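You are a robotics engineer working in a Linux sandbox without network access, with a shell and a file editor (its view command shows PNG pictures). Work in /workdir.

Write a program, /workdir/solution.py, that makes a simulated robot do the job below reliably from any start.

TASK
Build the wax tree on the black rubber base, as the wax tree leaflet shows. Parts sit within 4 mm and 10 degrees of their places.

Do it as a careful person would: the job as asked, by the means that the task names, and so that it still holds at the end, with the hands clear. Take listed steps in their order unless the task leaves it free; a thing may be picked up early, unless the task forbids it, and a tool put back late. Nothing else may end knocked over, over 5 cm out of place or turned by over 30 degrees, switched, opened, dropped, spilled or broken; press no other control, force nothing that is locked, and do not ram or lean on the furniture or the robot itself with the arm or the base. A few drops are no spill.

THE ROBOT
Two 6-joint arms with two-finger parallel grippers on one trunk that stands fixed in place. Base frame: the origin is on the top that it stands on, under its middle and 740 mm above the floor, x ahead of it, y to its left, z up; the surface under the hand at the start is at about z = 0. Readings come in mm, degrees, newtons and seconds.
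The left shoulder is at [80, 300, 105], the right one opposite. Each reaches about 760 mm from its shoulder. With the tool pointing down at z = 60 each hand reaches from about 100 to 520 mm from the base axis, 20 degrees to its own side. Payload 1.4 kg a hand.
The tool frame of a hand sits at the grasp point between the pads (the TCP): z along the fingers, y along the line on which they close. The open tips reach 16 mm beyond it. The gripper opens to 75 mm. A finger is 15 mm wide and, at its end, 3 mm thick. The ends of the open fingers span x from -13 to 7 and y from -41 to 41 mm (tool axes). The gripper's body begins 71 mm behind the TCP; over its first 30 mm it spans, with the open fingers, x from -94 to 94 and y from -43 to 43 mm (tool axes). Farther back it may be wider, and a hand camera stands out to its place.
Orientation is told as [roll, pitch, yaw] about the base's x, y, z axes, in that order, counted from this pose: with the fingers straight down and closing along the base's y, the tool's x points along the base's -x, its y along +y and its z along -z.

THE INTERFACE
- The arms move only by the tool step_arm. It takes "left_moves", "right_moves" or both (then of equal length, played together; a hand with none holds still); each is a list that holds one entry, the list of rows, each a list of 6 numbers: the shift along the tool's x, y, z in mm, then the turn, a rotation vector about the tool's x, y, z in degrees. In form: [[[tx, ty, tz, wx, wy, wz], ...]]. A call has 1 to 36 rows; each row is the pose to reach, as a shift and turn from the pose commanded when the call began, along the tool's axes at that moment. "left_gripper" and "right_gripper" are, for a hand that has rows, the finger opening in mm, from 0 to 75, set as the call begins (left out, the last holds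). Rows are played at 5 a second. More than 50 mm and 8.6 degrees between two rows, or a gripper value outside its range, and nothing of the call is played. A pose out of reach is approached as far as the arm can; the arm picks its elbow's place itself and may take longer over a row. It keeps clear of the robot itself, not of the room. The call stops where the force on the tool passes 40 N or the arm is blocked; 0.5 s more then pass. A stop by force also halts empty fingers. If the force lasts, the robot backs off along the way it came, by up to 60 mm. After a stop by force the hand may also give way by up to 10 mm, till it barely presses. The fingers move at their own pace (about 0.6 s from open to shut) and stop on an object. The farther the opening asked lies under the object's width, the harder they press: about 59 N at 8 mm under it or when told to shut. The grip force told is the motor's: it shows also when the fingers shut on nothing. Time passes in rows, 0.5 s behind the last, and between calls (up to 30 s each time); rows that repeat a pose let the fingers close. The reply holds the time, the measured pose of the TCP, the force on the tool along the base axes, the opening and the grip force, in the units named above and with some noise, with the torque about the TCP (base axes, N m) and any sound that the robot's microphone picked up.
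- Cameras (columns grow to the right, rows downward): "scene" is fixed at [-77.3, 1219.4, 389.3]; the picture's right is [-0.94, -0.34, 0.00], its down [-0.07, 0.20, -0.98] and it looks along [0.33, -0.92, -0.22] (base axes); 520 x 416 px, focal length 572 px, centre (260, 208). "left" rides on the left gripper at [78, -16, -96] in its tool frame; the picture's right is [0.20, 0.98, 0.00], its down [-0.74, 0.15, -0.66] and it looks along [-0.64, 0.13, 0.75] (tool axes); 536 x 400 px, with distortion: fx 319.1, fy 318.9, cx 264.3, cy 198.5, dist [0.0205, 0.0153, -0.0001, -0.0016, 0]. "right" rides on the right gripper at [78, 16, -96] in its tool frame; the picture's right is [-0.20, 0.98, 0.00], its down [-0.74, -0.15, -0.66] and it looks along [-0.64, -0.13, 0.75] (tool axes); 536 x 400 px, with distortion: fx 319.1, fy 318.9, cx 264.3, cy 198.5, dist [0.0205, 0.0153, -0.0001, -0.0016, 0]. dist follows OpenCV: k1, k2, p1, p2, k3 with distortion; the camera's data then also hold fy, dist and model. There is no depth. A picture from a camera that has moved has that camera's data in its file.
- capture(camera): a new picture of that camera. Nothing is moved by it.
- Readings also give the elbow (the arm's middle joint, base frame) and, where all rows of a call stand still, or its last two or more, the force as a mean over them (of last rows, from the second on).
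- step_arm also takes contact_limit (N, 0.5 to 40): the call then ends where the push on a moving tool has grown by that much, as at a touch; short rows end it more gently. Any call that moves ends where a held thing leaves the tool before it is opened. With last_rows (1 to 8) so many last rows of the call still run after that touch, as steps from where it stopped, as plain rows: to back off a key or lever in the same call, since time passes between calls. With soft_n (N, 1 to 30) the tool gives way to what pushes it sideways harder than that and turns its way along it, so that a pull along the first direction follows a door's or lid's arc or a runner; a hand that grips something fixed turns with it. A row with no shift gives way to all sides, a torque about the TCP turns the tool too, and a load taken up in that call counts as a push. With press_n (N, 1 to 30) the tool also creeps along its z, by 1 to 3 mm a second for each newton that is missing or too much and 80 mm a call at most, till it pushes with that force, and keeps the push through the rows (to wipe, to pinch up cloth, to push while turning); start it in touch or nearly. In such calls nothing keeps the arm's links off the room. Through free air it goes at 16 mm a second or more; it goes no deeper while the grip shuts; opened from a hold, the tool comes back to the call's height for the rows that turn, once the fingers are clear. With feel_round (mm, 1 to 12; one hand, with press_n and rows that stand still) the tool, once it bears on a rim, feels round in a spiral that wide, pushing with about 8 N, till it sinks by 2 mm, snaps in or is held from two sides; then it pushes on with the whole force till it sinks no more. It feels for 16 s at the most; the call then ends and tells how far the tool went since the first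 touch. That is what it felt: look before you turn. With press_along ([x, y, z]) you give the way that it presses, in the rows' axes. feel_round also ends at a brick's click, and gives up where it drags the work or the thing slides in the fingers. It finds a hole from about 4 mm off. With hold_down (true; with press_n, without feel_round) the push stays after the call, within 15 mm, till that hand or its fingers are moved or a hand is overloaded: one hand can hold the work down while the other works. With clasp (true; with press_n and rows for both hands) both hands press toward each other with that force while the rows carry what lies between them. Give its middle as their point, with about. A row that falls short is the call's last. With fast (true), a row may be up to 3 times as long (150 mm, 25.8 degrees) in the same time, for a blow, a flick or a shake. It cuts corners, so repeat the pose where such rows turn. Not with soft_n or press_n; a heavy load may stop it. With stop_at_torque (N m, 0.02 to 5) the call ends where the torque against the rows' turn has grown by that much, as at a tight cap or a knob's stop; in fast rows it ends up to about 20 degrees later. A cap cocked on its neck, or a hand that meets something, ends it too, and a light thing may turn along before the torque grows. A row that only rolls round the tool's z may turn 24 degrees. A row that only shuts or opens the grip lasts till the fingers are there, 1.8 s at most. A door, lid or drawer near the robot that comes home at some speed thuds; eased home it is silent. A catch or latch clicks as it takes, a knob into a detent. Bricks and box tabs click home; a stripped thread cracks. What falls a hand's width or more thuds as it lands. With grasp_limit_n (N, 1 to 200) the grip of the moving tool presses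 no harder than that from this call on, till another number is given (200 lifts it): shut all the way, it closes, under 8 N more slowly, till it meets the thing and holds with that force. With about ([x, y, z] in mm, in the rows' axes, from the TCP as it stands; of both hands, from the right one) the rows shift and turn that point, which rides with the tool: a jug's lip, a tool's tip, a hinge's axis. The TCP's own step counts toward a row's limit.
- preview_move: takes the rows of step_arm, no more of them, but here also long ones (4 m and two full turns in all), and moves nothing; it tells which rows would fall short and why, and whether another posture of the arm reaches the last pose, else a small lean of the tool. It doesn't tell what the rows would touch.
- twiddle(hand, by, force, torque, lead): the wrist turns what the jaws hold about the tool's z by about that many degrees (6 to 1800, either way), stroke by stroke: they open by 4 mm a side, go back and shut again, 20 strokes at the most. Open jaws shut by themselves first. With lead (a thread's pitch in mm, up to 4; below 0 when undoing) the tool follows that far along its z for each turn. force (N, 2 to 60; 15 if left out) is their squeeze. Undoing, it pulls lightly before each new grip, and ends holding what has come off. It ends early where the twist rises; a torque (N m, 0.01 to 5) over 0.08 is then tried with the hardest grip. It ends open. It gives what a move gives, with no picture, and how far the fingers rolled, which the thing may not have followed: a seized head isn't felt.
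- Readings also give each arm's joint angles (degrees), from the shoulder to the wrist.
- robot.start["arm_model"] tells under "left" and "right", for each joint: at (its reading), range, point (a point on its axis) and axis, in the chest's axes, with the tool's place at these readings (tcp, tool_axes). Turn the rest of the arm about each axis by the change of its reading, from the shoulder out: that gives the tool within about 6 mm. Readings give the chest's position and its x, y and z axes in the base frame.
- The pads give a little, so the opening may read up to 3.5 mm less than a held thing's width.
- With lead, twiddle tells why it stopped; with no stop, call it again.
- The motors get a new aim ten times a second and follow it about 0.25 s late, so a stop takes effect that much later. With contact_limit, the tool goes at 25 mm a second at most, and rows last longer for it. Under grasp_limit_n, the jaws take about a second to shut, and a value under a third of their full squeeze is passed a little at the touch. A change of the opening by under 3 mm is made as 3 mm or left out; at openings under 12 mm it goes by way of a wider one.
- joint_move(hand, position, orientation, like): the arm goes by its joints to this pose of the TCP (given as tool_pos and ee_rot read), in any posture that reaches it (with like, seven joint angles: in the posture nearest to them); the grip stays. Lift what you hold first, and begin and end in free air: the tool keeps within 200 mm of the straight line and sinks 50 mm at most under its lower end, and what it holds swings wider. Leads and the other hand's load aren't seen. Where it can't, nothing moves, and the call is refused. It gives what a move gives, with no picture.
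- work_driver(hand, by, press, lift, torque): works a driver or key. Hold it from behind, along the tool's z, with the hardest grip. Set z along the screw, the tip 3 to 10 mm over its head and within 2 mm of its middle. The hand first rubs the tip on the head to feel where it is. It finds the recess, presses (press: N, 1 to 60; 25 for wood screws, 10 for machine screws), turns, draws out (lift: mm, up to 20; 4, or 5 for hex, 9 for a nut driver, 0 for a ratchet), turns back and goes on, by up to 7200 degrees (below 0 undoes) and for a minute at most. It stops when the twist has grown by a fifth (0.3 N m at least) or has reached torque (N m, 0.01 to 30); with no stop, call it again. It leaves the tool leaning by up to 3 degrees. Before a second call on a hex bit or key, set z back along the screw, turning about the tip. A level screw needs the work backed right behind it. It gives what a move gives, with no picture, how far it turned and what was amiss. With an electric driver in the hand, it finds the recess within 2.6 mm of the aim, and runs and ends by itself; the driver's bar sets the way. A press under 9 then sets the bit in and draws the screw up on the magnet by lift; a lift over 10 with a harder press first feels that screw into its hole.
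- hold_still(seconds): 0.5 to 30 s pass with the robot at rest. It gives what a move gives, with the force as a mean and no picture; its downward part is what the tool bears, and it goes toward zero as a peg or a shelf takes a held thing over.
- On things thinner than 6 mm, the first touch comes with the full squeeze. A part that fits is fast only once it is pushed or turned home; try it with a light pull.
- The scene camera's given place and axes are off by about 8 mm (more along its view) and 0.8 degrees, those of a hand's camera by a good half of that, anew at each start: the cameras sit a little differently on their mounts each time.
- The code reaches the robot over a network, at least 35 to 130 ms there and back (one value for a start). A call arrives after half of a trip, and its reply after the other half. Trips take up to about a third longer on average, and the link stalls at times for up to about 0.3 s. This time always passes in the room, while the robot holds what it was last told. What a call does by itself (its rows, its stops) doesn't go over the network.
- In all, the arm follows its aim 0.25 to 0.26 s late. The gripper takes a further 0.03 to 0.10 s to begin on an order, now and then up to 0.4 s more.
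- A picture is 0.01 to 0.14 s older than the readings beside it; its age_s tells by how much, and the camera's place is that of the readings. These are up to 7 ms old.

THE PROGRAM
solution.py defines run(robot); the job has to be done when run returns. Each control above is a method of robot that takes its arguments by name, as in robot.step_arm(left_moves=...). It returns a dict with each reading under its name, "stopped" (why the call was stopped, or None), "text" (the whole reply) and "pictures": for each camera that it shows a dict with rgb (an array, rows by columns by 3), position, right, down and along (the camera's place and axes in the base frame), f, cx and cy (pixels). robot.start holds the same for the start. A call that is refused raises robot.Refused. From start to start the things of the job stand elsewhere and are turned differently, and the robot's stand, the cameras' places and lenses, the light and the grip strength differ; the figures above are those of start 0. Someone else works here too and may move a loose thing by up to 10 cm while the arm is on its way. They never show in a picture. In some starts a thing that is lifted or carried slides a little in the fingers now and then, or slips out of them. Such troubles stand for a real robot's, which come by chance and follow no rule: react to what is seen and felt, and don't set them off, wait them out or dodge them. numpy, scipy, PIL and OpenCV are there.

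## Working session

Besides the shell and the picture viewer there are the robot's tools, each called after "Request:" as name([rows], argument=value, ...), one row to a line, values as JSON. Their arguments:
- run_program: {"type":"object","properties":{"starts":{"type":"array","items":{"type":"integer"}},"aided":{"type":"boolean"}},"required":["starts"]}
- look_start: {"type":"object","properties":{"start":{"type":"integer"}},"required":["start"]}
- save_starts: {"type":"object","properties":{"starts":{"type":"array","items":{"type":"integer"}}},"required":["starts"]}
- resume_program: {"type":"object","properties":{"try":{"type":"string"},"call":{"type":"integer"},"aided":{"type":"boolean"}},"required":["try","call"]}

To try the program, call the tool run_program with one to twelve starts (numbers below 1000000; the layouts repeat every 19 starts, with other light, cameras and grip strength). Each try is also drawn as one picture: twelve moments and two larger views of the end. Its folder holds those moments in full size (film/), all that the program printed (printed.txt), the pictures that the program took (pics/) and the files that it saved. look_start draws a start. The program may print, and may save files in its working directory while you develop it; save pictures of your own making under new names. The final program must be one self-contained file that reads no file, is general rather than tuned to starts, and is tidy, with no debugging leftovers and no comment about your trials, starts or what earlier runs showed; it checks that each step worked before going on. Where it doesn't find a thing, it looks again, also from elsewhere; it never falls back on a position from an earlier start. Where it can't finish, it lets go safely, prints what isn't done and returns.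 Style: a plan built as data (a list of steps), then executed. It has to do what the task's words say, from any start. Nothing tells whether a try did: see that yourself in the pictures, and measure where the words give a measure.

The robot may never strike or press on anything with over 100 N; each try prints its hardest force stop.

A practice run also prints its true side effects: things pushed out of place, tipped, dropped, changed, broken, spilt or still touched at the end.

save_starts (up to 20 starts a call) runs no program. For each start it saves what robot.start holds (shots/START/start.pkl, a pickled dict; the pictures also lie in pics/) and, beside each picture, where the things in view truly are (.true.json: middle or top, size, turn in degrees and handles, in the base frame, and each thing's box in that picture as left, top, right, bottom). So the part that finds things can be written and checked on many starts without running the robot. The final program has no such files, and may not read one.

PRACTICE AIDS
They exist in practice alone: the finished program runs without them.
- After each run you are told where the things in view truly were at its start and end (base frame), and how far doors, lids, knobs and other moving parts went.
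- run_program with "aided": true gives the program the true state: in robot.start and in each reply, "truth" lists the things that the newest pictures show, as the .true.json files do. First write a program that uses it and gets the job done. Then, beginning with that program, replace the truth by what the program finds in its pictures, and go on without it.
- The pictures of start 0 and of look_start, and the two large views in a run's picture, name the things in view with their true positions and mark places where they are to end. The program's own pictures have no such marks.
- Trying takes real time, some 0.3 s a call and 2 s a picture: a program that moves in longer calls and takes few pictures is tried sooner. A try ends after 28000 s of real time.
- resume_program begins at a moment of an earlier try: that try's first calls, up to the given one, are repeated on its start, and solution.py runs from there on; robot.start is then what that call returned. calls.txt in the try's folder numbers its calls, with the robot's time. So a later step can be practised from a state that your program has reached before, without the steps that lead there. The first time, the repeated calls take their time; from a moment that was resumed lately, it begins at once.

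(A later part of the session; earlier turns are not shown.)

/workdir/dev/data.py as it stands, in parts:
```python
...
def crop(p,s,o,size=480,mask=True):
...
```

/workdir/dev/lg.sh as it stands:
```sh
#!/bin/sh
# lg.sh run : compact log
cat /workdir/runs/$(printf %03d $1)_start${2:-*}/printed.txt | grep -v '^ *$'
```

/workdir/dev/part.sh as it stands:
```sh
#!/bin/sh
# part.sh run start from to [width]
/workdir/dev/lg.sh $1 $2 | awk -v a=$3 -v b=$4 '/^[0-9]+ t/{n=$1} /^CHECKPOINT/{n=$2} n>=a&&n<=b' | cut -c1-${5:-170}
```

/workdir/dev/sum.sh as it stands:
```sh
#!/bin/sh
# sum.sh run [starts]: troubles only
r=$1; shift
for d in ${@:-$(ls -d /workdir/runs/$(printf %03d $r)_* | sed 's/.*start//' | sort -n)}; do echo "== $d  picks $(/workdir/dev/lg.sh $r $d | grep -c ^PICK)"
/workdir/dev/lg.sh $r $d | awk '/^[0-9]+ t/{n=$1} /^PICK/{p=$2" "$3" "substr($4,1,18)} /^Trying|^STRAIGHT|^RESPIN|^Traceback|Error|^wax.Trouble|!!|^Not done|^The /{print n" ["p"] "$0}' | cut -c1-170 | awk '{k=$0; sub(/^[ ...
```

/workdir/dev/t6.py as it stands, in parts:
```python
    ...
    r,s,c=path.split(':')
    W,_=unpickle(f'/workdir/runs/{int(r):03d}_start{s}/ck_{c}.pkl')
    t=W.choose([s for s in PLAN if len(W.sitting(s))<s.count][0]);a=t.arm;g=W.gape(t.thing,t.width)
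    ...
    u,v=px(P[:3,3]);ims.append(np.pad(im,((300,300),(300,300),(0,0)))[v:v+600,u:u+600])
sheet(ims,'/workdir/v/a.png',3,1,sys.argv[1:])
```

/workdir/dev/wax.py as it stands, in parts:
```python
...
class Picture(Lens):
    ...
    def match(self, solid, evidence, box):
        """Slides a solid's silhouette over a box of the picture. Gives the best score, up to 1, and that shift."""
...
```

```bash
cd /workdir; sh dev/sum.sh 39 | grep -v -E 'joints allow|stops so far'; sh dev/part.sh 39 51 395 470 200 | grep -v -E 'nudge|error|glide' | head -90
```

```text
== 51  picks 5
471 [395 left ring(346.8,52.7,39] Trying again: the ring is not where it should be.
   x3
582 [532 right ring(309.1,-31.0,3] Not done ['set the second wheel on the first', 'set the crescents into the second wheel', 'set the third wheel on the second', 'set the
TREE bu +0/0 | wh -2/0 | ri +5/8 +1/7 +1/6 +4/0 -2/0
CHECKPOINT 395
TREE bu -0/0 | wh -2/0 | ri +4/6 -1/6 -1/4 +0/8 +2/14(b0.6 h-2.0)
PICK 395 left ring(346.8,52.7,39.2 y4 l13.8 e13 m0) width 6 tilt 45
   !! 396 ["right joints allow a turn about the tool's z of: [100.0, -100.0]"]
   !! 398 ["left joints allow a turn about the tool's z of: [110.0, -130.0]"]
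400 t433.2 look l wh0.96/107/1 ri1.00/46/2 ri0.95/60/1 ri0.98/63/17 ri0.89/81/2 ri0.89/80/1 st0.97/29/2 le1.00/82/3 dr1.00/27/1 dr0.96/26/3
402 t435.2 look l wh0.96/185/2 ba1.00/50/1 ri1.00/143/5 ri0.88/72/8 ri0.97/68/4 ri0.95/84/1 ri0.80/83/3 st0.97/67/1 le1.00/84/1 dr1.00/31/1 dr1.00/29/1
404 t437.1 look l wh0.97/185/1 ba0.92/73/2 ri0.99/153/4 ri0.90/77/5 ri0.95/83/2 ri1.00/21/1 ri0.99/72/10 st0.98/87/1 le1.00/68/1 dr0.97/34/0
406 t438.9 look l wh0.98/179/0 ba0.89/80/1 ri0.97/157/2 ri0.88/69/4 ri0.98/85/3 ri0.94/67/6 st0.97/88/1 le1.00/67/1 dr1.00/17/1 dr0.94/34/1
      grip (0,) 7.6 39.8
408 t441.2 look l wh0.98/191/0 ba0.86/81/1 ri0.96/156/11 ri*0.90/32/10 ri0.92/80/7 1.00/17/418 1.00/17/38 ri1.00/17/10 0.98/59/379 0.98/59/42 ri0.98/59/14 st0.97/89/1 le1.00/86/1 dr1.00/17/0 dr1.00/34
      grip (0,) 7.6 40.1
412 t447.6 look l wh0.81/112/15 ri*0.81/52/12 0.95/78/483 0.95/78/29 ri0.95/78/8 0.94/66/52 ri0.94/66/6 0.91/88/486 0.91/88/64 ri0.91/88/18 0.93/80/328 0.93/80/46 ri0.93/80/15 le1.00/82/7 dr0.85/33/9 
in hand [-1.25  0.82  0.08  2.17  0.2   0.19]
415 t449.4 look l wh0.91/114/10 ri*0.85/57/11 ri0.95/100/2 ri1.00/59/2 ri0.92/76/2 ri0.94/77/3 st0.89/18/8 le1.00/81/2 dr0.97/33/8 dr0.93/27/1
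      in seat [-0.35 -2.21 52.99 -0.   -0.27 -0.53] sd [0.68 0.19 0.18] on [346.    83.84  37.93  -0.36   0.15 110.87]
418 t456.1 look l wh0.91/118/9 ri*0.85/55/10 ri0.95/97/1 ri1.00/64/1 ri0.95/78/0 ri0.96/76/1 st0.94/18/4 le1.00/81/1 dr0.94/33/1 dr0.89/27/1
      in seat [ 0.12 -2.02 52.91  0.12 -0.62 -0.93] sd [0.61 0.17 0.16] on [345.96  83.75  37.93  -0.28   0.17 110.96]
419 t456.1 look r st1.00/24/1 ba0.74/35/4 wh0.94/80/9 le1.00/70/2 riMISS ri1.00/30/3 ri0.81/32/12 ri0.69/34/9 dr1.00/17/1 dr1.00/19/1
      in seat [ 0.15 -2.03 52.94  0.13 -0.64 -0.96] sd [0.61 0.18 0.16] on [346.14  83.64  37.82  -0.28   0.17 110.99]
421 t458.4 look l wh0.90/203/5 ri1.00/126/5 ri1.00/75/6 ri0.96/68/5 ri0.96/73/1 st0.98/64/12 le1.00/83/1 dr0.91/33/2 ri*0.92/53/9
      in seat [ 2.    0.69 15.81 -0.75 -0.98  0.04] sd [0.57 0.13 0.14] on [345.93  83.44  37.87  -0.21   0.16 111.06]
422 t458.4 look r st1.00/27/2 ba0.80/35/6 wh0.91/60/2 le1.00/70/1 1.00/28/40 1.00/28/27 ri*1.00/28/26 ri0.96/28/2 ri0.96/29/3 ri0.82/38/8 dr1.00/17/1 dr1.00/19/1
      in seat [-0.18  0.34 16.97 -0.03 -3.74 -0.2 ] sd [0.17 0.09 0.12] on [345.96  83.59  37.85  -0.23   0.15 111.09]
424 t460.4 look l wh0.91/207/3 ri0.99/129/1 ri*0.82/62/8 ri1.00/75/4 ri0.93/68/4 ri0.97/70/1 st0.95/73/6 le1.00/83/1 dr0.97/34/2
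      in seat [ 0.78 -1.37 12.1   0.03 -3.69  0.14] sd [0.2  0.08 0.12] on [346.19  83.55  37.88  -0.19   0.16 111.13]
425 t460.4 look r st1.00/27/2 wh0.94/60/1 le1.00/70/0 ri*1.00/26/6 ri0.93/27/1 ri0.88/29/2 ri0.91/37/6 dr0.94/18/1 dr1.00/19/1
      in seat [ 0.86 -1.35 12.12  0.15 -4.05  0.08] sd [0.15 0.08 0.11] on [346.2   83.7   37.86  -0.2    0.17 111.15]
427 t461.9 look l wh0.91/205/2 ri0.98/134/1 ri*0.88/60/8 ri1.00/78/2 ri0.95/55/3 ri0.97/70/1 st0.97/72/5 le1.00/83/1 dr0.91/34/1
      in seat [-0.08  0.1  11.51  0.56 -3.96  0.08] sd [0.19 0.08 0.11] on [346.38  83.65  37.88  -0.18   0.17 111.17]
428 t461.9 look r st1.00/27/2 wh0.89/62/2 le1.00/70/0 ri*0.92/26/5 ri0.96/27/1 ri0.89/30/2 ri0.88/37/5 dr1.00/18/1 dr0.95/19/1
      in seat [-0.05  0.1  11.5   0.62 -4.1   0.07] sd [0.15 0.07 0.1 ] on [346.41  83.72  37.86  -0.19   0.18 111.18]
430 t463.4 look l wh0.91/208/3 ri0.99/133/1 ri*0.86/60/8 ri1.00/72/1 ri0.93/57/3 ri0.99/75/1 st0.99/72/4 le1.00/83/1 dr0.97/34/0
      in seat [ 0.08  0.06 11.5   0.67 -4.26  0.06] sd [0.18 0.07 0.11] on [346.51  83.67  37.87  -0.17   0.19 111.2 ]
431 t463.4 look r st1.00/27/1 ba0.80/35/11 wh0.92/59/2 le1.00/70/0 ri*0.92/27/5 ri0.93/28/1 ri0.89/30/1 ri0.76/36/6 dr1.00/18/2 dr1.00/19/1
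      in seat [ 0.    0.04 11.52  0.71 -4.35  0.03] sd [0.14 0.07 0.1 ] on [346.56  83.69  37.86  -0.17   0.19 111.22]
433 t464.8 look l wh0.90/208/2 ri0.97/134/1 ri*0.87/66/6 ri1.00/75/2 ri0.94/65/3 ri0.97/73/1 st0.97/72/2 le1.00/83/1 dr0.97/34/0
      in seat [ 0.35 -0.45 11.71  0.58 -4.47  0.07] sd [0.18 0.07 0.1 ] on [346.61  83.67  37.87  -0.16   0.19 111.24]
434 t464.8 look r st1.00/27/2 ba0.83/35/2 wh0.94/59/2 le1.00/70/0 ri*0.92/29/5 ri0.93/28/1 ri0.96/30/2 ri0.86/35/4 dr0.94/18/1 dr1.00/19/0
      in seat [ 0.31 -0.46 11.73  0.62 -4.52  0.04] sd [0.14 0.06 0.09] on [346.63  83.71  37.85  -0.17   0.19 111.26]
436 t466.3 look l wh0.91/204/2 ri0.98/131/0 ri*0.86/70/4 ri1.00/72/2 ri0.95/64/2 ri0.97/76/1 st0.96/73/4 le1.00/83/1 dr0.97/34/1
      in seat [ 0.4  -0.57 11.79  0.62 -4.59  0.01] sd [0.17 0.07 0.1 ] on [346.7   83.7   37.86  -0.15   0.19 111.28]
437 t466.3 look r st1.00/27/1 wh0.94/59/2 le1.00/70/0 ri*0.92/26/4 ri0.93/28/1 ri0.93/31/1 ri0.87/36/4 dr1.00/18/1 dr1.00/19/0
      in seat [ 0.4  -0.58 11.79  0.65 -4.63 -0.01] sd [0.13 0.06 0.09] on [346.71  83.76  37.86  -0.15   0.19 111.3 ]
439 t467.7 look l wh0.92/202/2 ri0.98/136/1 ri*0.86/69/4 ri1.00/72/1 ri0.95/63/2 ri0.97/72/1 st0.97/73/3 le1.00/83/1 dr0.97/34/0
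      in seat [ 0.38 -0.57 11.79  0.66 -4.67 -0.05] sd [0.17 0.07 0.1 ] on [346.77  83.74  37.86  -0.14   0.19 111.31]
440 t467.7 look r st1.00/27/1 wh0.93/59/1 le1.00/70/0 ri*0.92/28/4 ri0.93/28/1 ri0.93/31/1 ri0.83/36/5 dr1.00/18/1 dr1.00/19/1
      in seat [ 0.38 -0.57 11.79  0.68 -4.71 -0.06] sd [0.13 0.06 0.09] on [346.77  83.79  37.86  -0.14   0.19 111.32]
442 t469.2 look l wh0.93/203/2 ri0.98/130/1 ri*0.85/68/5 ri1.00/80/1 ri0.92/66/4 ri0.97/71/1 st0.97/73/4 le1.00/84/1 dr0.97/34/1
      in seat [ 0.76 -0.87 11.93  0.34 -4.87  0.45] sd [0.17 0.07 0.1 ] on [346.84  83.76  37.86  -0.13   0.19 111.34]
443 t469.2 look r st1.00/27/1 wh0.95/60/1 le1.00/70/0 ri*0.92/29/4 ri0.93/29/1 ri0.93/32/1 ri0.81/40/6 dr1.00/18/1 dr1.00/19/1
      in seat [ 0.68 -0.88 11.95  0.37 -4.91  0.43] sd [0.13 0.06 0.09] on [346.85  83.81  37.86  -0.13   0.2  111.35]
445 t470.6 look l wh0.92/206/1 ri0.99/134/0 1.00/54/99 ri*1.00/54/22 ri1.00/81/1 ri0.94/64/3 ri0.99/70/1 st0.94/72/1 le1.00/84/1 dr0.97/34/0
      in seat [ 6.09  0.21 10.34  0.88 -4.89  0.22] sd [0.71 0.16 0.24] on [346.88  83.81  37.86  -0.12   0.19 111.36]
446 t470.6 look r st1.00/27/1 ba0.82/34/7 wh0.94/54/2 le1.00/70/0 riMISS ri0.90/29/1 ri0.93/32/1 ri0.79/35/6 dr1.00/18/1 dr1.00/19/1
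      in seat [ 6.08  0.2  10.34  0.88 -4.88  0.22] sd [0.71 0.16 0.24] on [346.9   83.85  37.86  -0.13   0.19 111.37]
448 t472.7 look l wh0.93/183/2 ba0.96/47/13 ri0.98/125/5 ri1.00/65/1 ri0.96/76/3 ri0.94/52/2 st0.96/72/1 le1.00/82/1 dr0.94/32/1 dr0.93/15/2 ri*1.00/53/6
      in seat [ 0.    0.05 11.92  0.04 -2.62 -1.1 ] sd [0.54 0.13 0.18] on [346.79  83.67  37.87  -0.12   0.18 111.37]
449 t472.7 look r st1.00/27/1 wh0.86/65/1 le1.00/70/0 riMISS ri0.93/29/1 ri0.86/31/1 ri0.83/39/5 dr0.94/18/1 dr1.00/19/1
      in seat [-0.02  0.04 11.92  0.04 -2.62 -1.11] sd [0.54 0.13 0.18] on [346.79  83.74  37.86  -0.12   0.18 111.38]
451 t474.7 look l wh0.94/191/1 ba0.98/47/6 ri0.99/131/2 ri1.00/66/1 ri0.92/60/2 ri0.97/64/2 st0.93/72/1 le1.00/82/1 dr1.00/15/2 dr0.97/34/2 ri*1.00/51/2
      in seat [ 0.6  -1.06 12.09 -1.01 -2.52  0.2 ] sd [0.45 0.11 0.15] on [346.77  83.65  37.87  -0.1    0.2  111.38]
452 t474.7 look r st1.00/27/1 wh0.88/62/1 le1.00/70/0 riMISS ri0.90/29/1 ri0.86/32/1 ri0.76/39/7 dr0.94/18/1 dr1.00/19/0
      in seat [ 0.58 -1.07 12.09 -1.01 -2.52  0.19] sd [0.45 0.11 0.15] on [346.77  83.68  37.87  -0.1    0.2  111.39]
454 t476.2 look l wh0.93/191/2 ba1.00/48/3 ri0.99/127/3 ri1.00/68/2 ri0.92/61/1 ri0.96/71/3 st0.96/69/1 le1.00/82/1 dr1.00/14/2 dr0.97/33/0 ri*1.00/53/1
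      in seat [ 0.7  -0.44 12.03 -0.69 -2.46 -0.14] sd [0.4  0.1  0.13] on [346.75  83.63  37.87  -0.09   0.21 111.4 ]
455 t476.2 look r st1.00/27/1 wh0.89/62/1 le1.00/70/0 riMISS ri0.90/29/1 ri0.86/31/1 ri0.80/38/7 dr1.00/18/1 dr1.00/19/0
      in seat [ 0.69 -0.45 12.03 -0.69 -2.46 -0.15] sd [0.4  0.1  0.13] on [346.76  83.65  37.87  -0.09   0.21 111.4 ]
457 t477.7 look l wh0.94/191/2 ba0.98/48/2 ri0.98/124/3 ri1.00/74/1 ri0.95/61/1 ri0.96/68/3 st0.97/69/1 le1.00/82/1 dr0.93/14/2 dr0.91/33/0 ri*0.98/53/1
      in seat [ 0.76 -0.51 11.96 -0.77 -2.42 -0.11] sd [0.36 0.09 0.12] on [346.73  83.61  37.87  -0.08   0.21 111.41]
458 t477.7 look r st1.00/27/1 wh0.91/61/1 le1.00/70/0 riMISS ri0.93/29/1 ri0.89/31/1 ri0.77/38/7 dr1.00/17/1 dr1.00/19/0
      in seat [ 0.75 -0.51 11.96 -0.76 -2.42 -0.12] sd [0.36 0.09 0.12] on [346.74  83.62  37.87  -0.08   0.21 111.42]
460 t479.1 look l wh0.93/189/1 ba0.98/48/3 ri0.99/122/3 ri0.99/73/1 ri0.96/53/1 ri0.97/67/1 st0.97/69/0 le1.00/82/1 dr0.91/33/0 ri*1.00/49/2
      in seat [ 0.43 -0.82 11.77 -0.92 -2.18 -0.13] sd [0.33 0.09 0.11] on [346.73  83.6   37.87  -0.07   0.21 111.43]
461 t479.1 look r st1.00/27/1 wh0.91/61/1 le1.00/70/0 riMISS ri0.90/29/1 ri0.87/28/2 ri0.79/36/7 dr1.00/17/1 dr1.00/19/1
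      in seat [ 0.43 -0.82 11.77 -0.92 -2.18 -0.14] sd [0.33 0.09 0.11] on [346.74  83.6   37.87  -0.08   0.21 111.44]
      SINK 7.0 [ 0.    1.42  0.02 -0.01  0.01 -0.05] F [ 0.3 -0.5 -0.5]
463 t481.2 look l wh0.92/178/1 ba0.91/58/0 ri0.96/112/3 ri0.99/71/2 ri0.94/32/1 ri0.91/69/1 st0.99/89/0 le1.00/82/1 dr1.00/20/0 dr0.97/34/1 ri*0.97/36/1
      in seat [-0.63  0.36  2.95  0.29 -1.1  -0.55] sd [0.56 0.16 0.15] on [346.81  83.61  37.82  -0.01   0.35 111.87]
464 t481.2 look r st1.00/27/1 wh0.93/62/1 le1.00/70/0 riMISS ri0.89/28/2 ri1.00/28/1 ri0.79/39/5 dr1.00/17/1 dr0.95/19/1
      in seat [-0.68  0.34  2.96  0.28 -1.06 -0.58] sd [0.55 0.16 0.15] on [346.84  83.65  37.84  -0.03   0.31 111.9 ]
      grip (np.float64(10.899999999999999),) 10.6 0.1
      grip (np.float64(19.6),) 19.8 0.0
467 t483.8 look l wh0.92/163/1 ba0.95/58/1 ri0.97/112/4 ri1.00/72/2 ri0.91/67/2 ri0.90/21/4 st0.97/90/0 le1.00/82/1 dr1.00/20/1 dr0.94/34/1 riMISS
      in seat [-0.74  0.38  0.14  0.28 -1.06 -0.62] sd [0.63 0.35 2.01] on [346.86  83.74  37.84   0.05   0.33 111.85]
468 t483.8 look r st1.00/27/1 wh0.95/62/1 le1.00/70/0 ri0.93/28/2 ri1.00/21/2 ri0.73/39/6 dr1.00/17/1 dr1.00/19/0 riMISS
      in seat [-0.76  0.37  0.13  0.28 -1.07 -0.62] sd [0.63 0.35 2.01] on [346.83  83.72  37.86  -0.     0.27 111.9 ]
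470 t486.7 look l wh0.94/124/2 ri0.98/104/6 ri0.97/65/8 ri0.99/77/4 ri0.86/77/2 st1.00/18/3 le1.00/81/1 dr0.93/29/1 dr0.96/28/1 riMISS LOST ['ring(348.2,53.2,41.6 y3 l1.0 e17 m3)']
```

```bash
cd /workdir; cat > dev/crop.py <<'E'
# crop.py run:start x0 y0 x1 y1 scale cols n...  (coordinates in the 2x overlay)
import cv2,glob,numpy as np,sys
r,s=sys.argv[1].split(':');d=f'/workdir/runs/{int(r):03d}_start{s}/'
x0,y0,x1,y1=map(int,sys.argv[2:6]);k=float(sys.argv[6]);c=int(sys.argv[7]);ims=[]
for n in sys.argv[8:]:
    im=cv2.imread(glob.glob(d+f'o_{int(n):04d}*')[0])
    im=cv2.resize(im[y0:y1,x0:x1],None,fx=k,fy=k,interpolation=cv2.INTER_CUBIC);cv2.putText(im,n,(5,20),0,0.7,(0,255,255),2);ims.append(im)
while len(ims)%c: ims.append(ims[0]*0)
cv2.imwrite('/workdir/v/a.png',np.vstack([np.hstack(ims[i:i+c]) for i in range(0,len(ims),c)]))
E
python dev/crop.py 39:51 440 340 640 620 3 3 412 418 424 442 445 448
```

```text
(no output)
```

View /workdir/v/a.png

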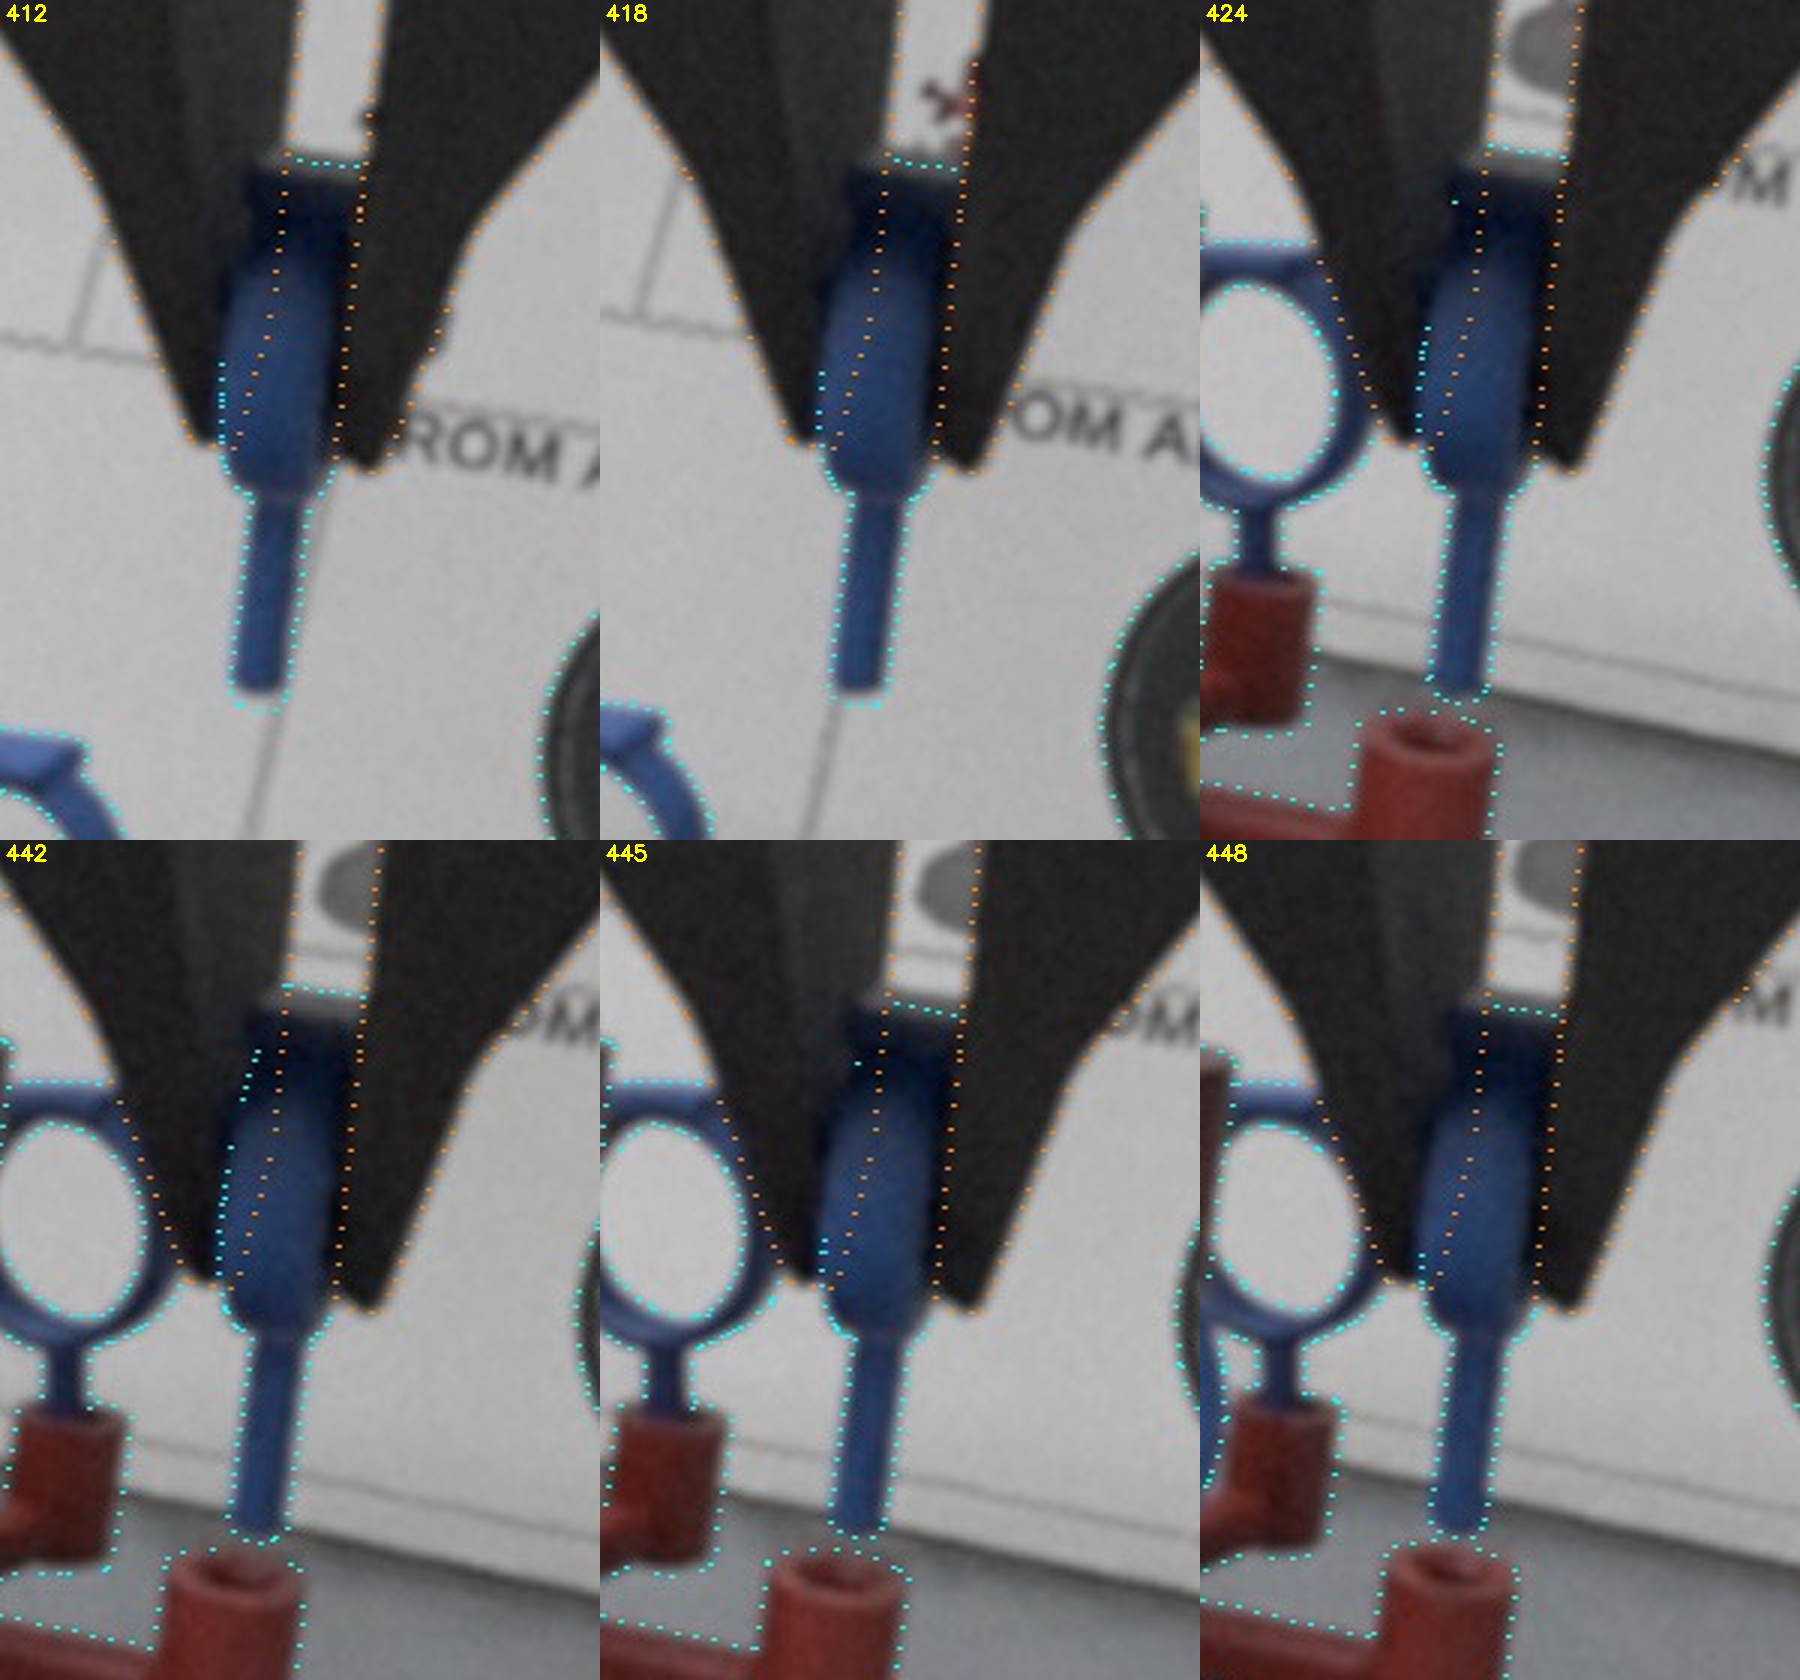

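```bash
cd /workdir; cat src/b_shapes.py; grep -h 'PICK.*ring' runs/02[5-9]_*/printed.txt runs/030_*/printed.txt | sed 's/.*tilt//' | sort -n | uniq -c
```

```text
# ---------------------------------------------------------------- solids

class Shape:
    """A solid made of convex pieces, each given by its corners."""

    def __init__(self, pieces):
        self.points = np.vstack(pieces)
        bounds = np.cumsum([0] + [len(piece) for piece in pieces])
        self.pieces = [slice(a, b) for a, b in zip(bounds, bounds[1:])]
        planes, ends, sides = [], [], []
        for piece in self.pieces:
            hull = ConvexHull(self.points[piece])
            normals = hull.equations[:, :3]
            face, other = np.repeat(np.arange(len(normals)), 3), hull.neighbors.ravel()
            crease = (face < other) & ((normals[face] * normals[other]).sum(1) < 1 - 1e-7)
            ends.append(hull.simplices[:, [[1, 2], [0, 2], [0, 1]]].reshape(-1, 2)[crease] + piece.start)
            sides.append(np.stack([normals[face[crease]], normals[other[crease]]], 1))
            planes.append(np.unique(hull.equations.round(5), axis=0))
        self.ends, self.sides = np.vstack(ends), np.vstack(sides)
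        self.planes = np.vstack(planes).astype(np.float32)
        self.first_planes = np.cumsum([0] + [len(p) for p in planes[:-1]])
        self.middle = (self.points.min(0) + self.points.max(0)) / 2
        self.radius = norm(self.points - self.middle, axis=1).max()

    def hit(self, eye, rays):
        """How far each ray goes from the eye till it meets the solid."""
        reach = np.full(len(rays), np.inf)
        to = self.middle - eye
        near = to @ to - (rays @ to) ** 2 < self.radius ** 2
        if near.any():
            rate = self.planes[:, :3] @ rays[near].T.astype(np.float32)
            rate[rate == 0] = 1e-9
            t = -(self.planes @ np.r_[eye, 1]).astype(np.float32)[:, None] / rate
            enter = np.maximum.reduceat(np.where(rate < 0, t, 0), self.first_planes)
            leave = np.minimum.reduceat(np.where(rate > 0, t, np.inf), self.first_planes)
            reach[near] = np.where(enter < leave, enter, np.inf).min(0)
        return reach

    def outline(self, eye, step):
        """Points on the pieces' outlines, `step` radians apart as the eye sees them, and their outward normals."""
        a, b = self.points[self.ends[:, 0]], self.points[self.ends[:, 1]]
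        on = (self.sides * (a - eye)[:, None]).sum(2).prod(1) < 0
        a, b = a[on], b[on]
        across = np.cross(unit(a - eye), unit(b - eye))
        outward = unit(across) * np.sign((across * self.sides[on].sum(1)).sum(1))[:, None]
        length = norm(across, axis=1)
        total = np.cumsum(length)
        at = np.arange(step / 2, length.sum() - 1e-9, step)
        i = np.searchsorted(total, at)
        share = ((total[i] - at) / length[i])[:, None]
        return a[i] * share + b[i] * (1 - share), outward[i]

    def wire(self, step):
        """Points along all edges, no farther apart than a step."""
        points = [np.linspace(a, b, 2 + int(norm(a - b) / step)) for a, b in self.points[self.ends]]
        return np.unique(np.vstack(points).round(3), axis=0)

    def distance(self, points):
        """A lower bound of each point's distance from the solid."""
        beyond = self.planes[:, :3] @ points.T.astype(np.float32) + self.planes[:, 3:]
        return np.min([piece.max(0) for piece in np.split(beyond, self.first_planes[1:])], axis=0)


def lathe(profile, sides=20):
    angles = np.arange(sides) * 2 * np.pi / sides
    widen = 1 + (np.pi / sides) ** 2 / 6
    return np.array([[widen * r * np.cos(a), widen * r * np.sin(a), z] for r, z in profile for a in angles])


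def slab(polygon, half):
    return np.array([[x, y, z] for x, z in polygon for y in (-half, half)])


def bevelled(outer, inner, half, bevel):
    return np.vstack([slab(outer, half - bevel), slab(inner, half)])


def arc(radius, height, angles):
    return np.c_[radius * np.sin(np.radians(angles)), height - radius * np.cos(np.radians(angles))]


def band(outer, inner, half, bevel):
    inset = unit(outer - inner) * bevel
    pairs = [slice(i, i + 2) for i in range(len(outer) - 1)]
    return [bevelled(np.r_[outer[p], inner[p]], np.r_[(outer - inset)[p], (inner + inset)[p]], half, bevel) for p in pairs]


# ---------------------------------------------------------------- the kit
# A part's frame has its origin at the part's lower end and its z upward along the tree; flat parts lie in its x-z plane.

Kind = namedtuple('Kind', 'colour shape balls period foot lying grips depth')
Grip = namedtuple('Grip', 'height width headings cost')
Kind.__doc__ = """balls: spheres that wrap it; period: the turn after which it looks the same (0: round); foot: its height
where it is kept; lying: its tilts and rolls when it has fallen over; depth: how far it slides into or onto its seat."""

SPOKES = [turn(72 * k * Z) for k in range(5)]
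CUP_CIRCLE = 31
ALL_ROUND = ()
SHEET = shift(44.5 * Z) @ turn(-60 * Y)  # the leaflet is told by the black disc in its lower right corner
SHEET_CORNERS = carry(SHEET, np.array([(-51, -85, 0), (251, -85, 0), (251, 335, 0), (-51, 335, 0)]))
LEAFLET = Shape([np.r_[SHEET_CORNERS, grid([168], (-85, 335), [0])]])


def peg(top):
    return lathe([(5, top - 12), (5, top - 1.5), (3.7, top)])


def stem(top):
    return lathe([(1.5, 0), (2.05, 0.7), (2.05, top)], 12)


def wheel_pieces():
    cup = lathe([(5, 0), (5, 12.4)], 16) + CUP_CIRCLE * Y
    spoke = carry(turn(-90 * X), lathe([(2.75, 7), (2.75, 28)], 12)) + 3 * Z
    return [lathe([(9.5, 0), (9.5, 46)], 28), peg(57)] + [carry(T, piece) for T in SPOKES for piece in (cup, spoke)]


def ring_pieces():
    angles = np.linspace(0, 360, 21)
    head = bevelled(grid((-5.56, 5.56), (34.94, 37.56)), grid((-5.15, 5.15), (35.35, 37.15)), 4.18, 0.41)
    return [stem(15.8), head] + band(arc(11.05, 25.84, angles), arc(8.73, 25.84, angles), 3.02, 0.69)


def crescent_pieces():
    span = np.linspace(-1, 1, 13)
    return [stem(15.7)] + band(arc(11.51, 26.2, 110.9 * span), arc(7.49, 27.56, 102.5 * span), 2.91, 0.31)


def drop_pieces():
    side = [(6.79, 18.4), (8.6, 24.52), (7.15, 27.83)]
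    polygon = np.array([(0, 14.17), (0, 37.74)] + side + [(-x, z) for x, z in side])
    return [stem(16.2), bevelled(polygon, polygon - 0.5 * unit(polygon - [0, 24]), 2.93, 0.5)]


def star_pieces():
    rays = [slab(np.r_[arc(16.6, 30.1, [a]), arc(7.5, 30.1, [a - 36, a + 36, a + 180])], 2.9) for a in range(180, 540, 72)]
    return [lathe([(9.5, 0), (9.5, 15.2)], 28), lathe([(4, 14), (4, 30)], 12)] + rays


def mirrored(balls):
    return np.array([(side * x, 0, z, radius) for x, z, radius in balls for side in ((-1, 1) if x else (0,))], float)


def pattern(colour, pieces, balls, face_height, widest_height, width):
    grips = [Grip(face_height, 6, (0, 180), 0), Grip(widest_height, width, (90, 270), 25)]
    return Kind(colour, Shape(pieces), mirrored(balls + [(0, 3, 3), (0, 10, 4)]), 180, 5, [(90, 0), (71, 90)], grips, 9)


KINDS = {
    'base': Kind('black', Shape([lathe([(55.2, 0), (55.2, 18)], 64), lathe([(14, 17), (9, 26)])]),
                 np.array([(0, 0, 15, 12)] + [(x, y, 7, 13) for x, y in arc(45, 0, range(0, 360, 24))]), 0, 0, [], [], 0),
    'leaflet': Kind('black', Shape([carry(SHEET, lathe([(34.5, 0), (34.5, 0.1)], 48))]),
                    np.c_[np.vstack(np.linspace(SHEET_CORNERS[:3], SHEET_CORNERS[1:], 9)), [8] * 27], 360, 0, [], [], 0),
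    'button': Kind('red', Shape([lathe([(3.8, 0), (4.95, 1.4), (4.95, 19)]), lathe([(9.5, 18), (9.5, 30)], 28), peg(41)]),
                   mirrored([(0, 6, 6.5), (0, 24, 11), (0, 36, 6)]), 0, 0, [(90, 0)],
                   [Grip(25, 19, ALL_ROUND, 0), Grip(32, 19, ALL_ROUND, 8)], 18),
    'wheel': Kind('red', Shape(wheel_pieces()),
                  np.array([(0, 0, z, 10.5) for z in (9, 19, 29, 40)] + [(0, 0, 52, 6)]
                           + [(*carry(T, CUP_CIRCLE * Y + 6 * Z), 7.5) for T in SPOKES]), 72, 0, [(120, 0)],
                  [Grip(34, 19, ALL_ROUND, 0), Grip(44, 19, ALL_ROUND, 5)], 11),
    'star': Kind('pink', Shape(star_pieces()), mirrored([(0, 8, 11), (6, 22, 7), (9, 33, 7), (0, 41, 6)]), 180, 0,
                 [(90, 0), (97, 35), (97, -35)],
                 [Grip(29, 7, (0, 180), 0), Grip(9, 19, (-22, 22, 158, 202), 8), Grip(33, 30, (90, 270), 20)], 11),
    'ring': pattern('blue', ring_pieces(), [(5.5, 21, 6), (5.5, 32, 6)], 28, 25.8, 22),
    'crescent': pattern('green', crescent_pieces(), [(8, 26, 5), (4, 19, 5)], 21.5, 26, 23),
    'drop': pattern('yellow', drop_pieces(), [(4, 23, 5.5), (0, 32, 5.5)], 25, 24.5, 17),
}
BOARD = Shape([grid((-15, 15), (-15, 15), (0, 15.5))])  # the bit of its board round a pattern's stem
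      1  -90
      1  -87
      1  -86
      1  -83
      1  -58
      2  5
      2  10
     14  20
     91  25
     18  30
      8  35
      1  39
      3  40
      1  45
      1  50
      3  54
      3  57
      1  60
      1  100
```

```bash
cd /workdir; cat > dev/shr.py <<'E'
# share of the riding camera's fits of the held part, by kind and tilt; and the helper's rejections
import re,glob,sys,collections,numpy as np
D=collections.defaultdict(list);H=collections.defaultdict(list)
for r in sys.argv[1:]:
  for f in sorted(glob.glob(f'/workdir/runs/{int(r):03d}_*/printed.txt')):
    cur=None
    for l in open(f):
        m=re.match(r'PICK (\d+) (\w)\w* (\w+)\(.*tilt (-?\d+)',l)
        if m: cur=(m[3],int(m[4]));side=m[2];n0=m[1];own=[];D[cur].append(own);hel=[];H[cur].append((f[14:25],n0,hel));continue
        m=re.match(r'\d+ t\S+ look (\w).*? (?:\S+/\d+/(\d+) )?\w\w\*([\d.]+)/(\d+)/(\d+)',l)
        if m and cur: (own if m[1]==side else hel).append((float(m[3]),int(m[5])))
for k in sorted(D):
    print(k,len(D[k]),' '.join(f'{np.median([s for s,o in x]):.2f}' for x in sorted([x for x in D[k] if x],key=lambda x:np.median([s for s,o in x]))[:6]),
      [(f,n,sum(o>=25 for s,o in h),len(h)) for f,n,h in H[k] if sum(o>=25 for s,o in h)>0])
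E
python dev/shr.py 25 26 27 28 29 30 | cut -c1-330
```

```text
('button', 5) 1 1.00 []
('button', 10) 3 1.00 1.00 1.00 []
('button', 15) 4 0.92 0.98 0.99 1.00 []
('button', 20) 14 0.84 0.86 0.87 0.89 0.92 0.92 []
('button', 25) 1 0.90 []
('button', 48) 2  []
('button', 51) 1  []
('button', 54) 3 0.96 0.99 []
('button', 85) 1 0.96 []
('button', 90) 1 0.98 []
('button', 91) 1  []
('button', 104) 1 1.00 []
('crescent', -111) 1  []
('crescent', -102) 1 0.95 []
('crescent', -94) 3  []
('crescent', -92) 1  []
('crescent', -91) 3 0.93 []
('crescent', -90) 2 0.98 []
('crescent', -87) 1  []
('crescent', -82) 1  []
('crescent', -76) 1  []
('crescent', -75) 1  []
('crescent', -69) 1  []
('crescent', -60) 1 1.00 []
('crescent', -59) 1  []
('crescent', -50) 1  []
('crescent', -5) 4 0.95 0.96 0.96 0.98 []
('crescent', 5) 4 0.94 0.95 0.96 0.97 []
('crescent', 10) 4 0.94 0.94 0.94 0.97 []
('crescent', 15) 2 0.91 0.92 []
('crescent', 20) 6 0.89 0.94 0.95 0.95 0.96 0.97 []
('crescent', 25) 23 0.92 0.94 0.96 0.97 0.97 0.97 []
('crescent', 30) 59 0.85 0.86 0.89 0.91 0.92 0.93 []
('crescent', 35) 13 0.83 0.88 0.88 0.90 0.91 0.91 [('029_start41', '376', 1, 5)]
('crescent', 39) 1 0.97 []
('crescent', 40) 2 1.00 []
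('crescent', 56) 1  []
('crescent', 59) 2  []
('crescent', 60) 3 0.92 0.95 []
('crescent', 62) 1  []
('crescent', 63) 3 0.93 0.95 [('025_start29', '698', 1, 78)]
('crescent', 65) 2  []
('crescent', 72) 1  []
('crescent', 80) 1  []
('crescent', 82) 1  []
('crescent', 84) 1  []
('crescent', 90) 1 1.00 []
('crescent', 94) 1  []
('crescent', 97) 1 0.96 []
('crescent', 98) 2  []
('crescent', 101) 1  []
('drop', -91) 1  []
('drop', 5) 1 0.98 []
('drop', 10) 2 0.96 1.00 []
('drop', 15) 4 0.89 0.95 0.97 1.00 []
('drop', 20) 4 0.97 0.97 1.00 1.00 []
('drop', 25) 18 0.88 0.88 0.89 0.91 0.92 0.92 []
('drop', 30) 48 0.86 0.87 0.89 0.89 0.92 0.92 []
('drop', 35) 31 0.94 0.95 0.96 0.96 0.97 0.97 []
('drop', 40) 6 0.97 0.98 0.99 1.00 1.00 []
('drop', 45) 1 1.00 []
('drop', 54) 1 0.95 []
('drop', 57) 1 1.00 []
('drop', 63) 2 0.96 []
('drop', 66) 2 0.95 1.00 []
('drop', 79) 1 1.00 []
('drop', 84) 1 0.98 []
('drop', 90) 1 0.95 []
('drop', 107) 1 1.00 []
('ring', -90) 1 1.00 []
('ring', -87) 1  []
('ring', -86) 1 0.95 []
('ring', -83) 1 0.97 []
('ring', -58) 1 0.98 []
('ring', 5) 2 1.00 []
('ring', 10) 2 0.81 []
('ring', 20) 14 0.79 0.86 0.89 0.91 0.92 0.93 []
('ring', 25) 91 0.78 0.79 0.83 0.85 0.85 0.86 []
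('ring', 30) 18 0.85 0.87 0.87 0.88 0.88 0.88 []
('ring', 35) 8 0.85 0.86 0.88 0.88 0.88 0.89 []
('ring', 39) 1  []
('ring', 40) 3 0.86 0.87 []
('ring', 45) 1  []
('ring', 50) 1 0.76 []
('ring', 54) 3 0.91 0.95 []
('ring', 57) 3 0.93 0.94 []
('ring', 60) 1 0.62 []
('ring', 100) 1 0.94 []
('star', 15) 1 0.86 []
('star', 20) 1 0.98 []
('star', 25) 1 0.98 []
('star', 30) 9 0.93 0.94 0.95 0.96 0.96 0.99 []
('star', 35) 10 0.93 0.96 0.96 0.97 0.97 0.98 []
('star', 40) 2 0.92 0.97 []
('star', 69) 1 0.89 []
('star', 72) 1 0.91 []
('wheel', -121) 1 0.90 []
('wheel', -120) 1  []
('wheel', 5) 1 0.91 []
('wheel', 15) 1 0.97 []
('wheel', 20) 10 0.95 0.96 0.96 0.96 0.97 0.97 []
('wheel', 25) 35 0.83 0.92 0.94 0.94 0.94 0.94 []
('wheel', 30) 24 0.91 0.91 0.92 0.93 0.94 0.94 []
('wheel', 35) 6 0.95 0.95 0.95 0.95 0.96 0.96 []
('wheel', 40) 2 0.95 0.95 []
('wheel', 81) 1 0.84 []
('wheel', 99) 1 0.93 []
```

```bash
cd /workdir; python - <<'E'
import re,glob,cv2,numpy as np
C=[]
for f in sorted(glob.glob('/workdir/runs/0[23][059]_*/printed.txt')):
    cur=None
    for l in open(f):
        m=re.match(r'PICK (\d+) (\w)\w* (\w+)\(.*tilt (-?\d+)',l)
        if m:
            cur=m[3]=='ring' and 0<int(m[4])<41;side=m[2];own=[]
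            if cur: C.append((f[:-11],int(m[4]),own))
            continue
        m=re.match(r'(\d+) t\S+ look (\w).*? \w\w\*([\d.]+)/(\d+)/(\d+)',l)
        if m and cur and m[2]==side: own.append((float(m[3]),int(m[1])))
C=sorted([c for c in C if len(c[2])>4],key=lambda c:np.median([s for s,n in c[2]]))
ims=[]
for d,t,own in C[:9]+C[20:140:14]:
    s,n=own[3];g=glob.glob(d+f'o_{n:04d}*')
    if not g: continue
    im=cv2.imread(g[0]);im=cv2.resize(im[330:630,470:610],None,fx=2.2,fy=2.2,interpolation=cv2.INTER_CUBIC);cv2.putText(im,f'{d[14:25]} {n}',(5,20),0,0.6,(0,255,255),2);cv2.putText(im,f't{t} {s}',(5,45),0,0.6,(0,255,255),2);ims.append(im)
while len(ims)%6: ims.append(ims[0]*0)
cv2.imwrite('v/a.png',np.vstack([np.hstack(ims[i:i+6]) for i in range(0,len(ims),6)]))
E
```

```text
(no output)
```

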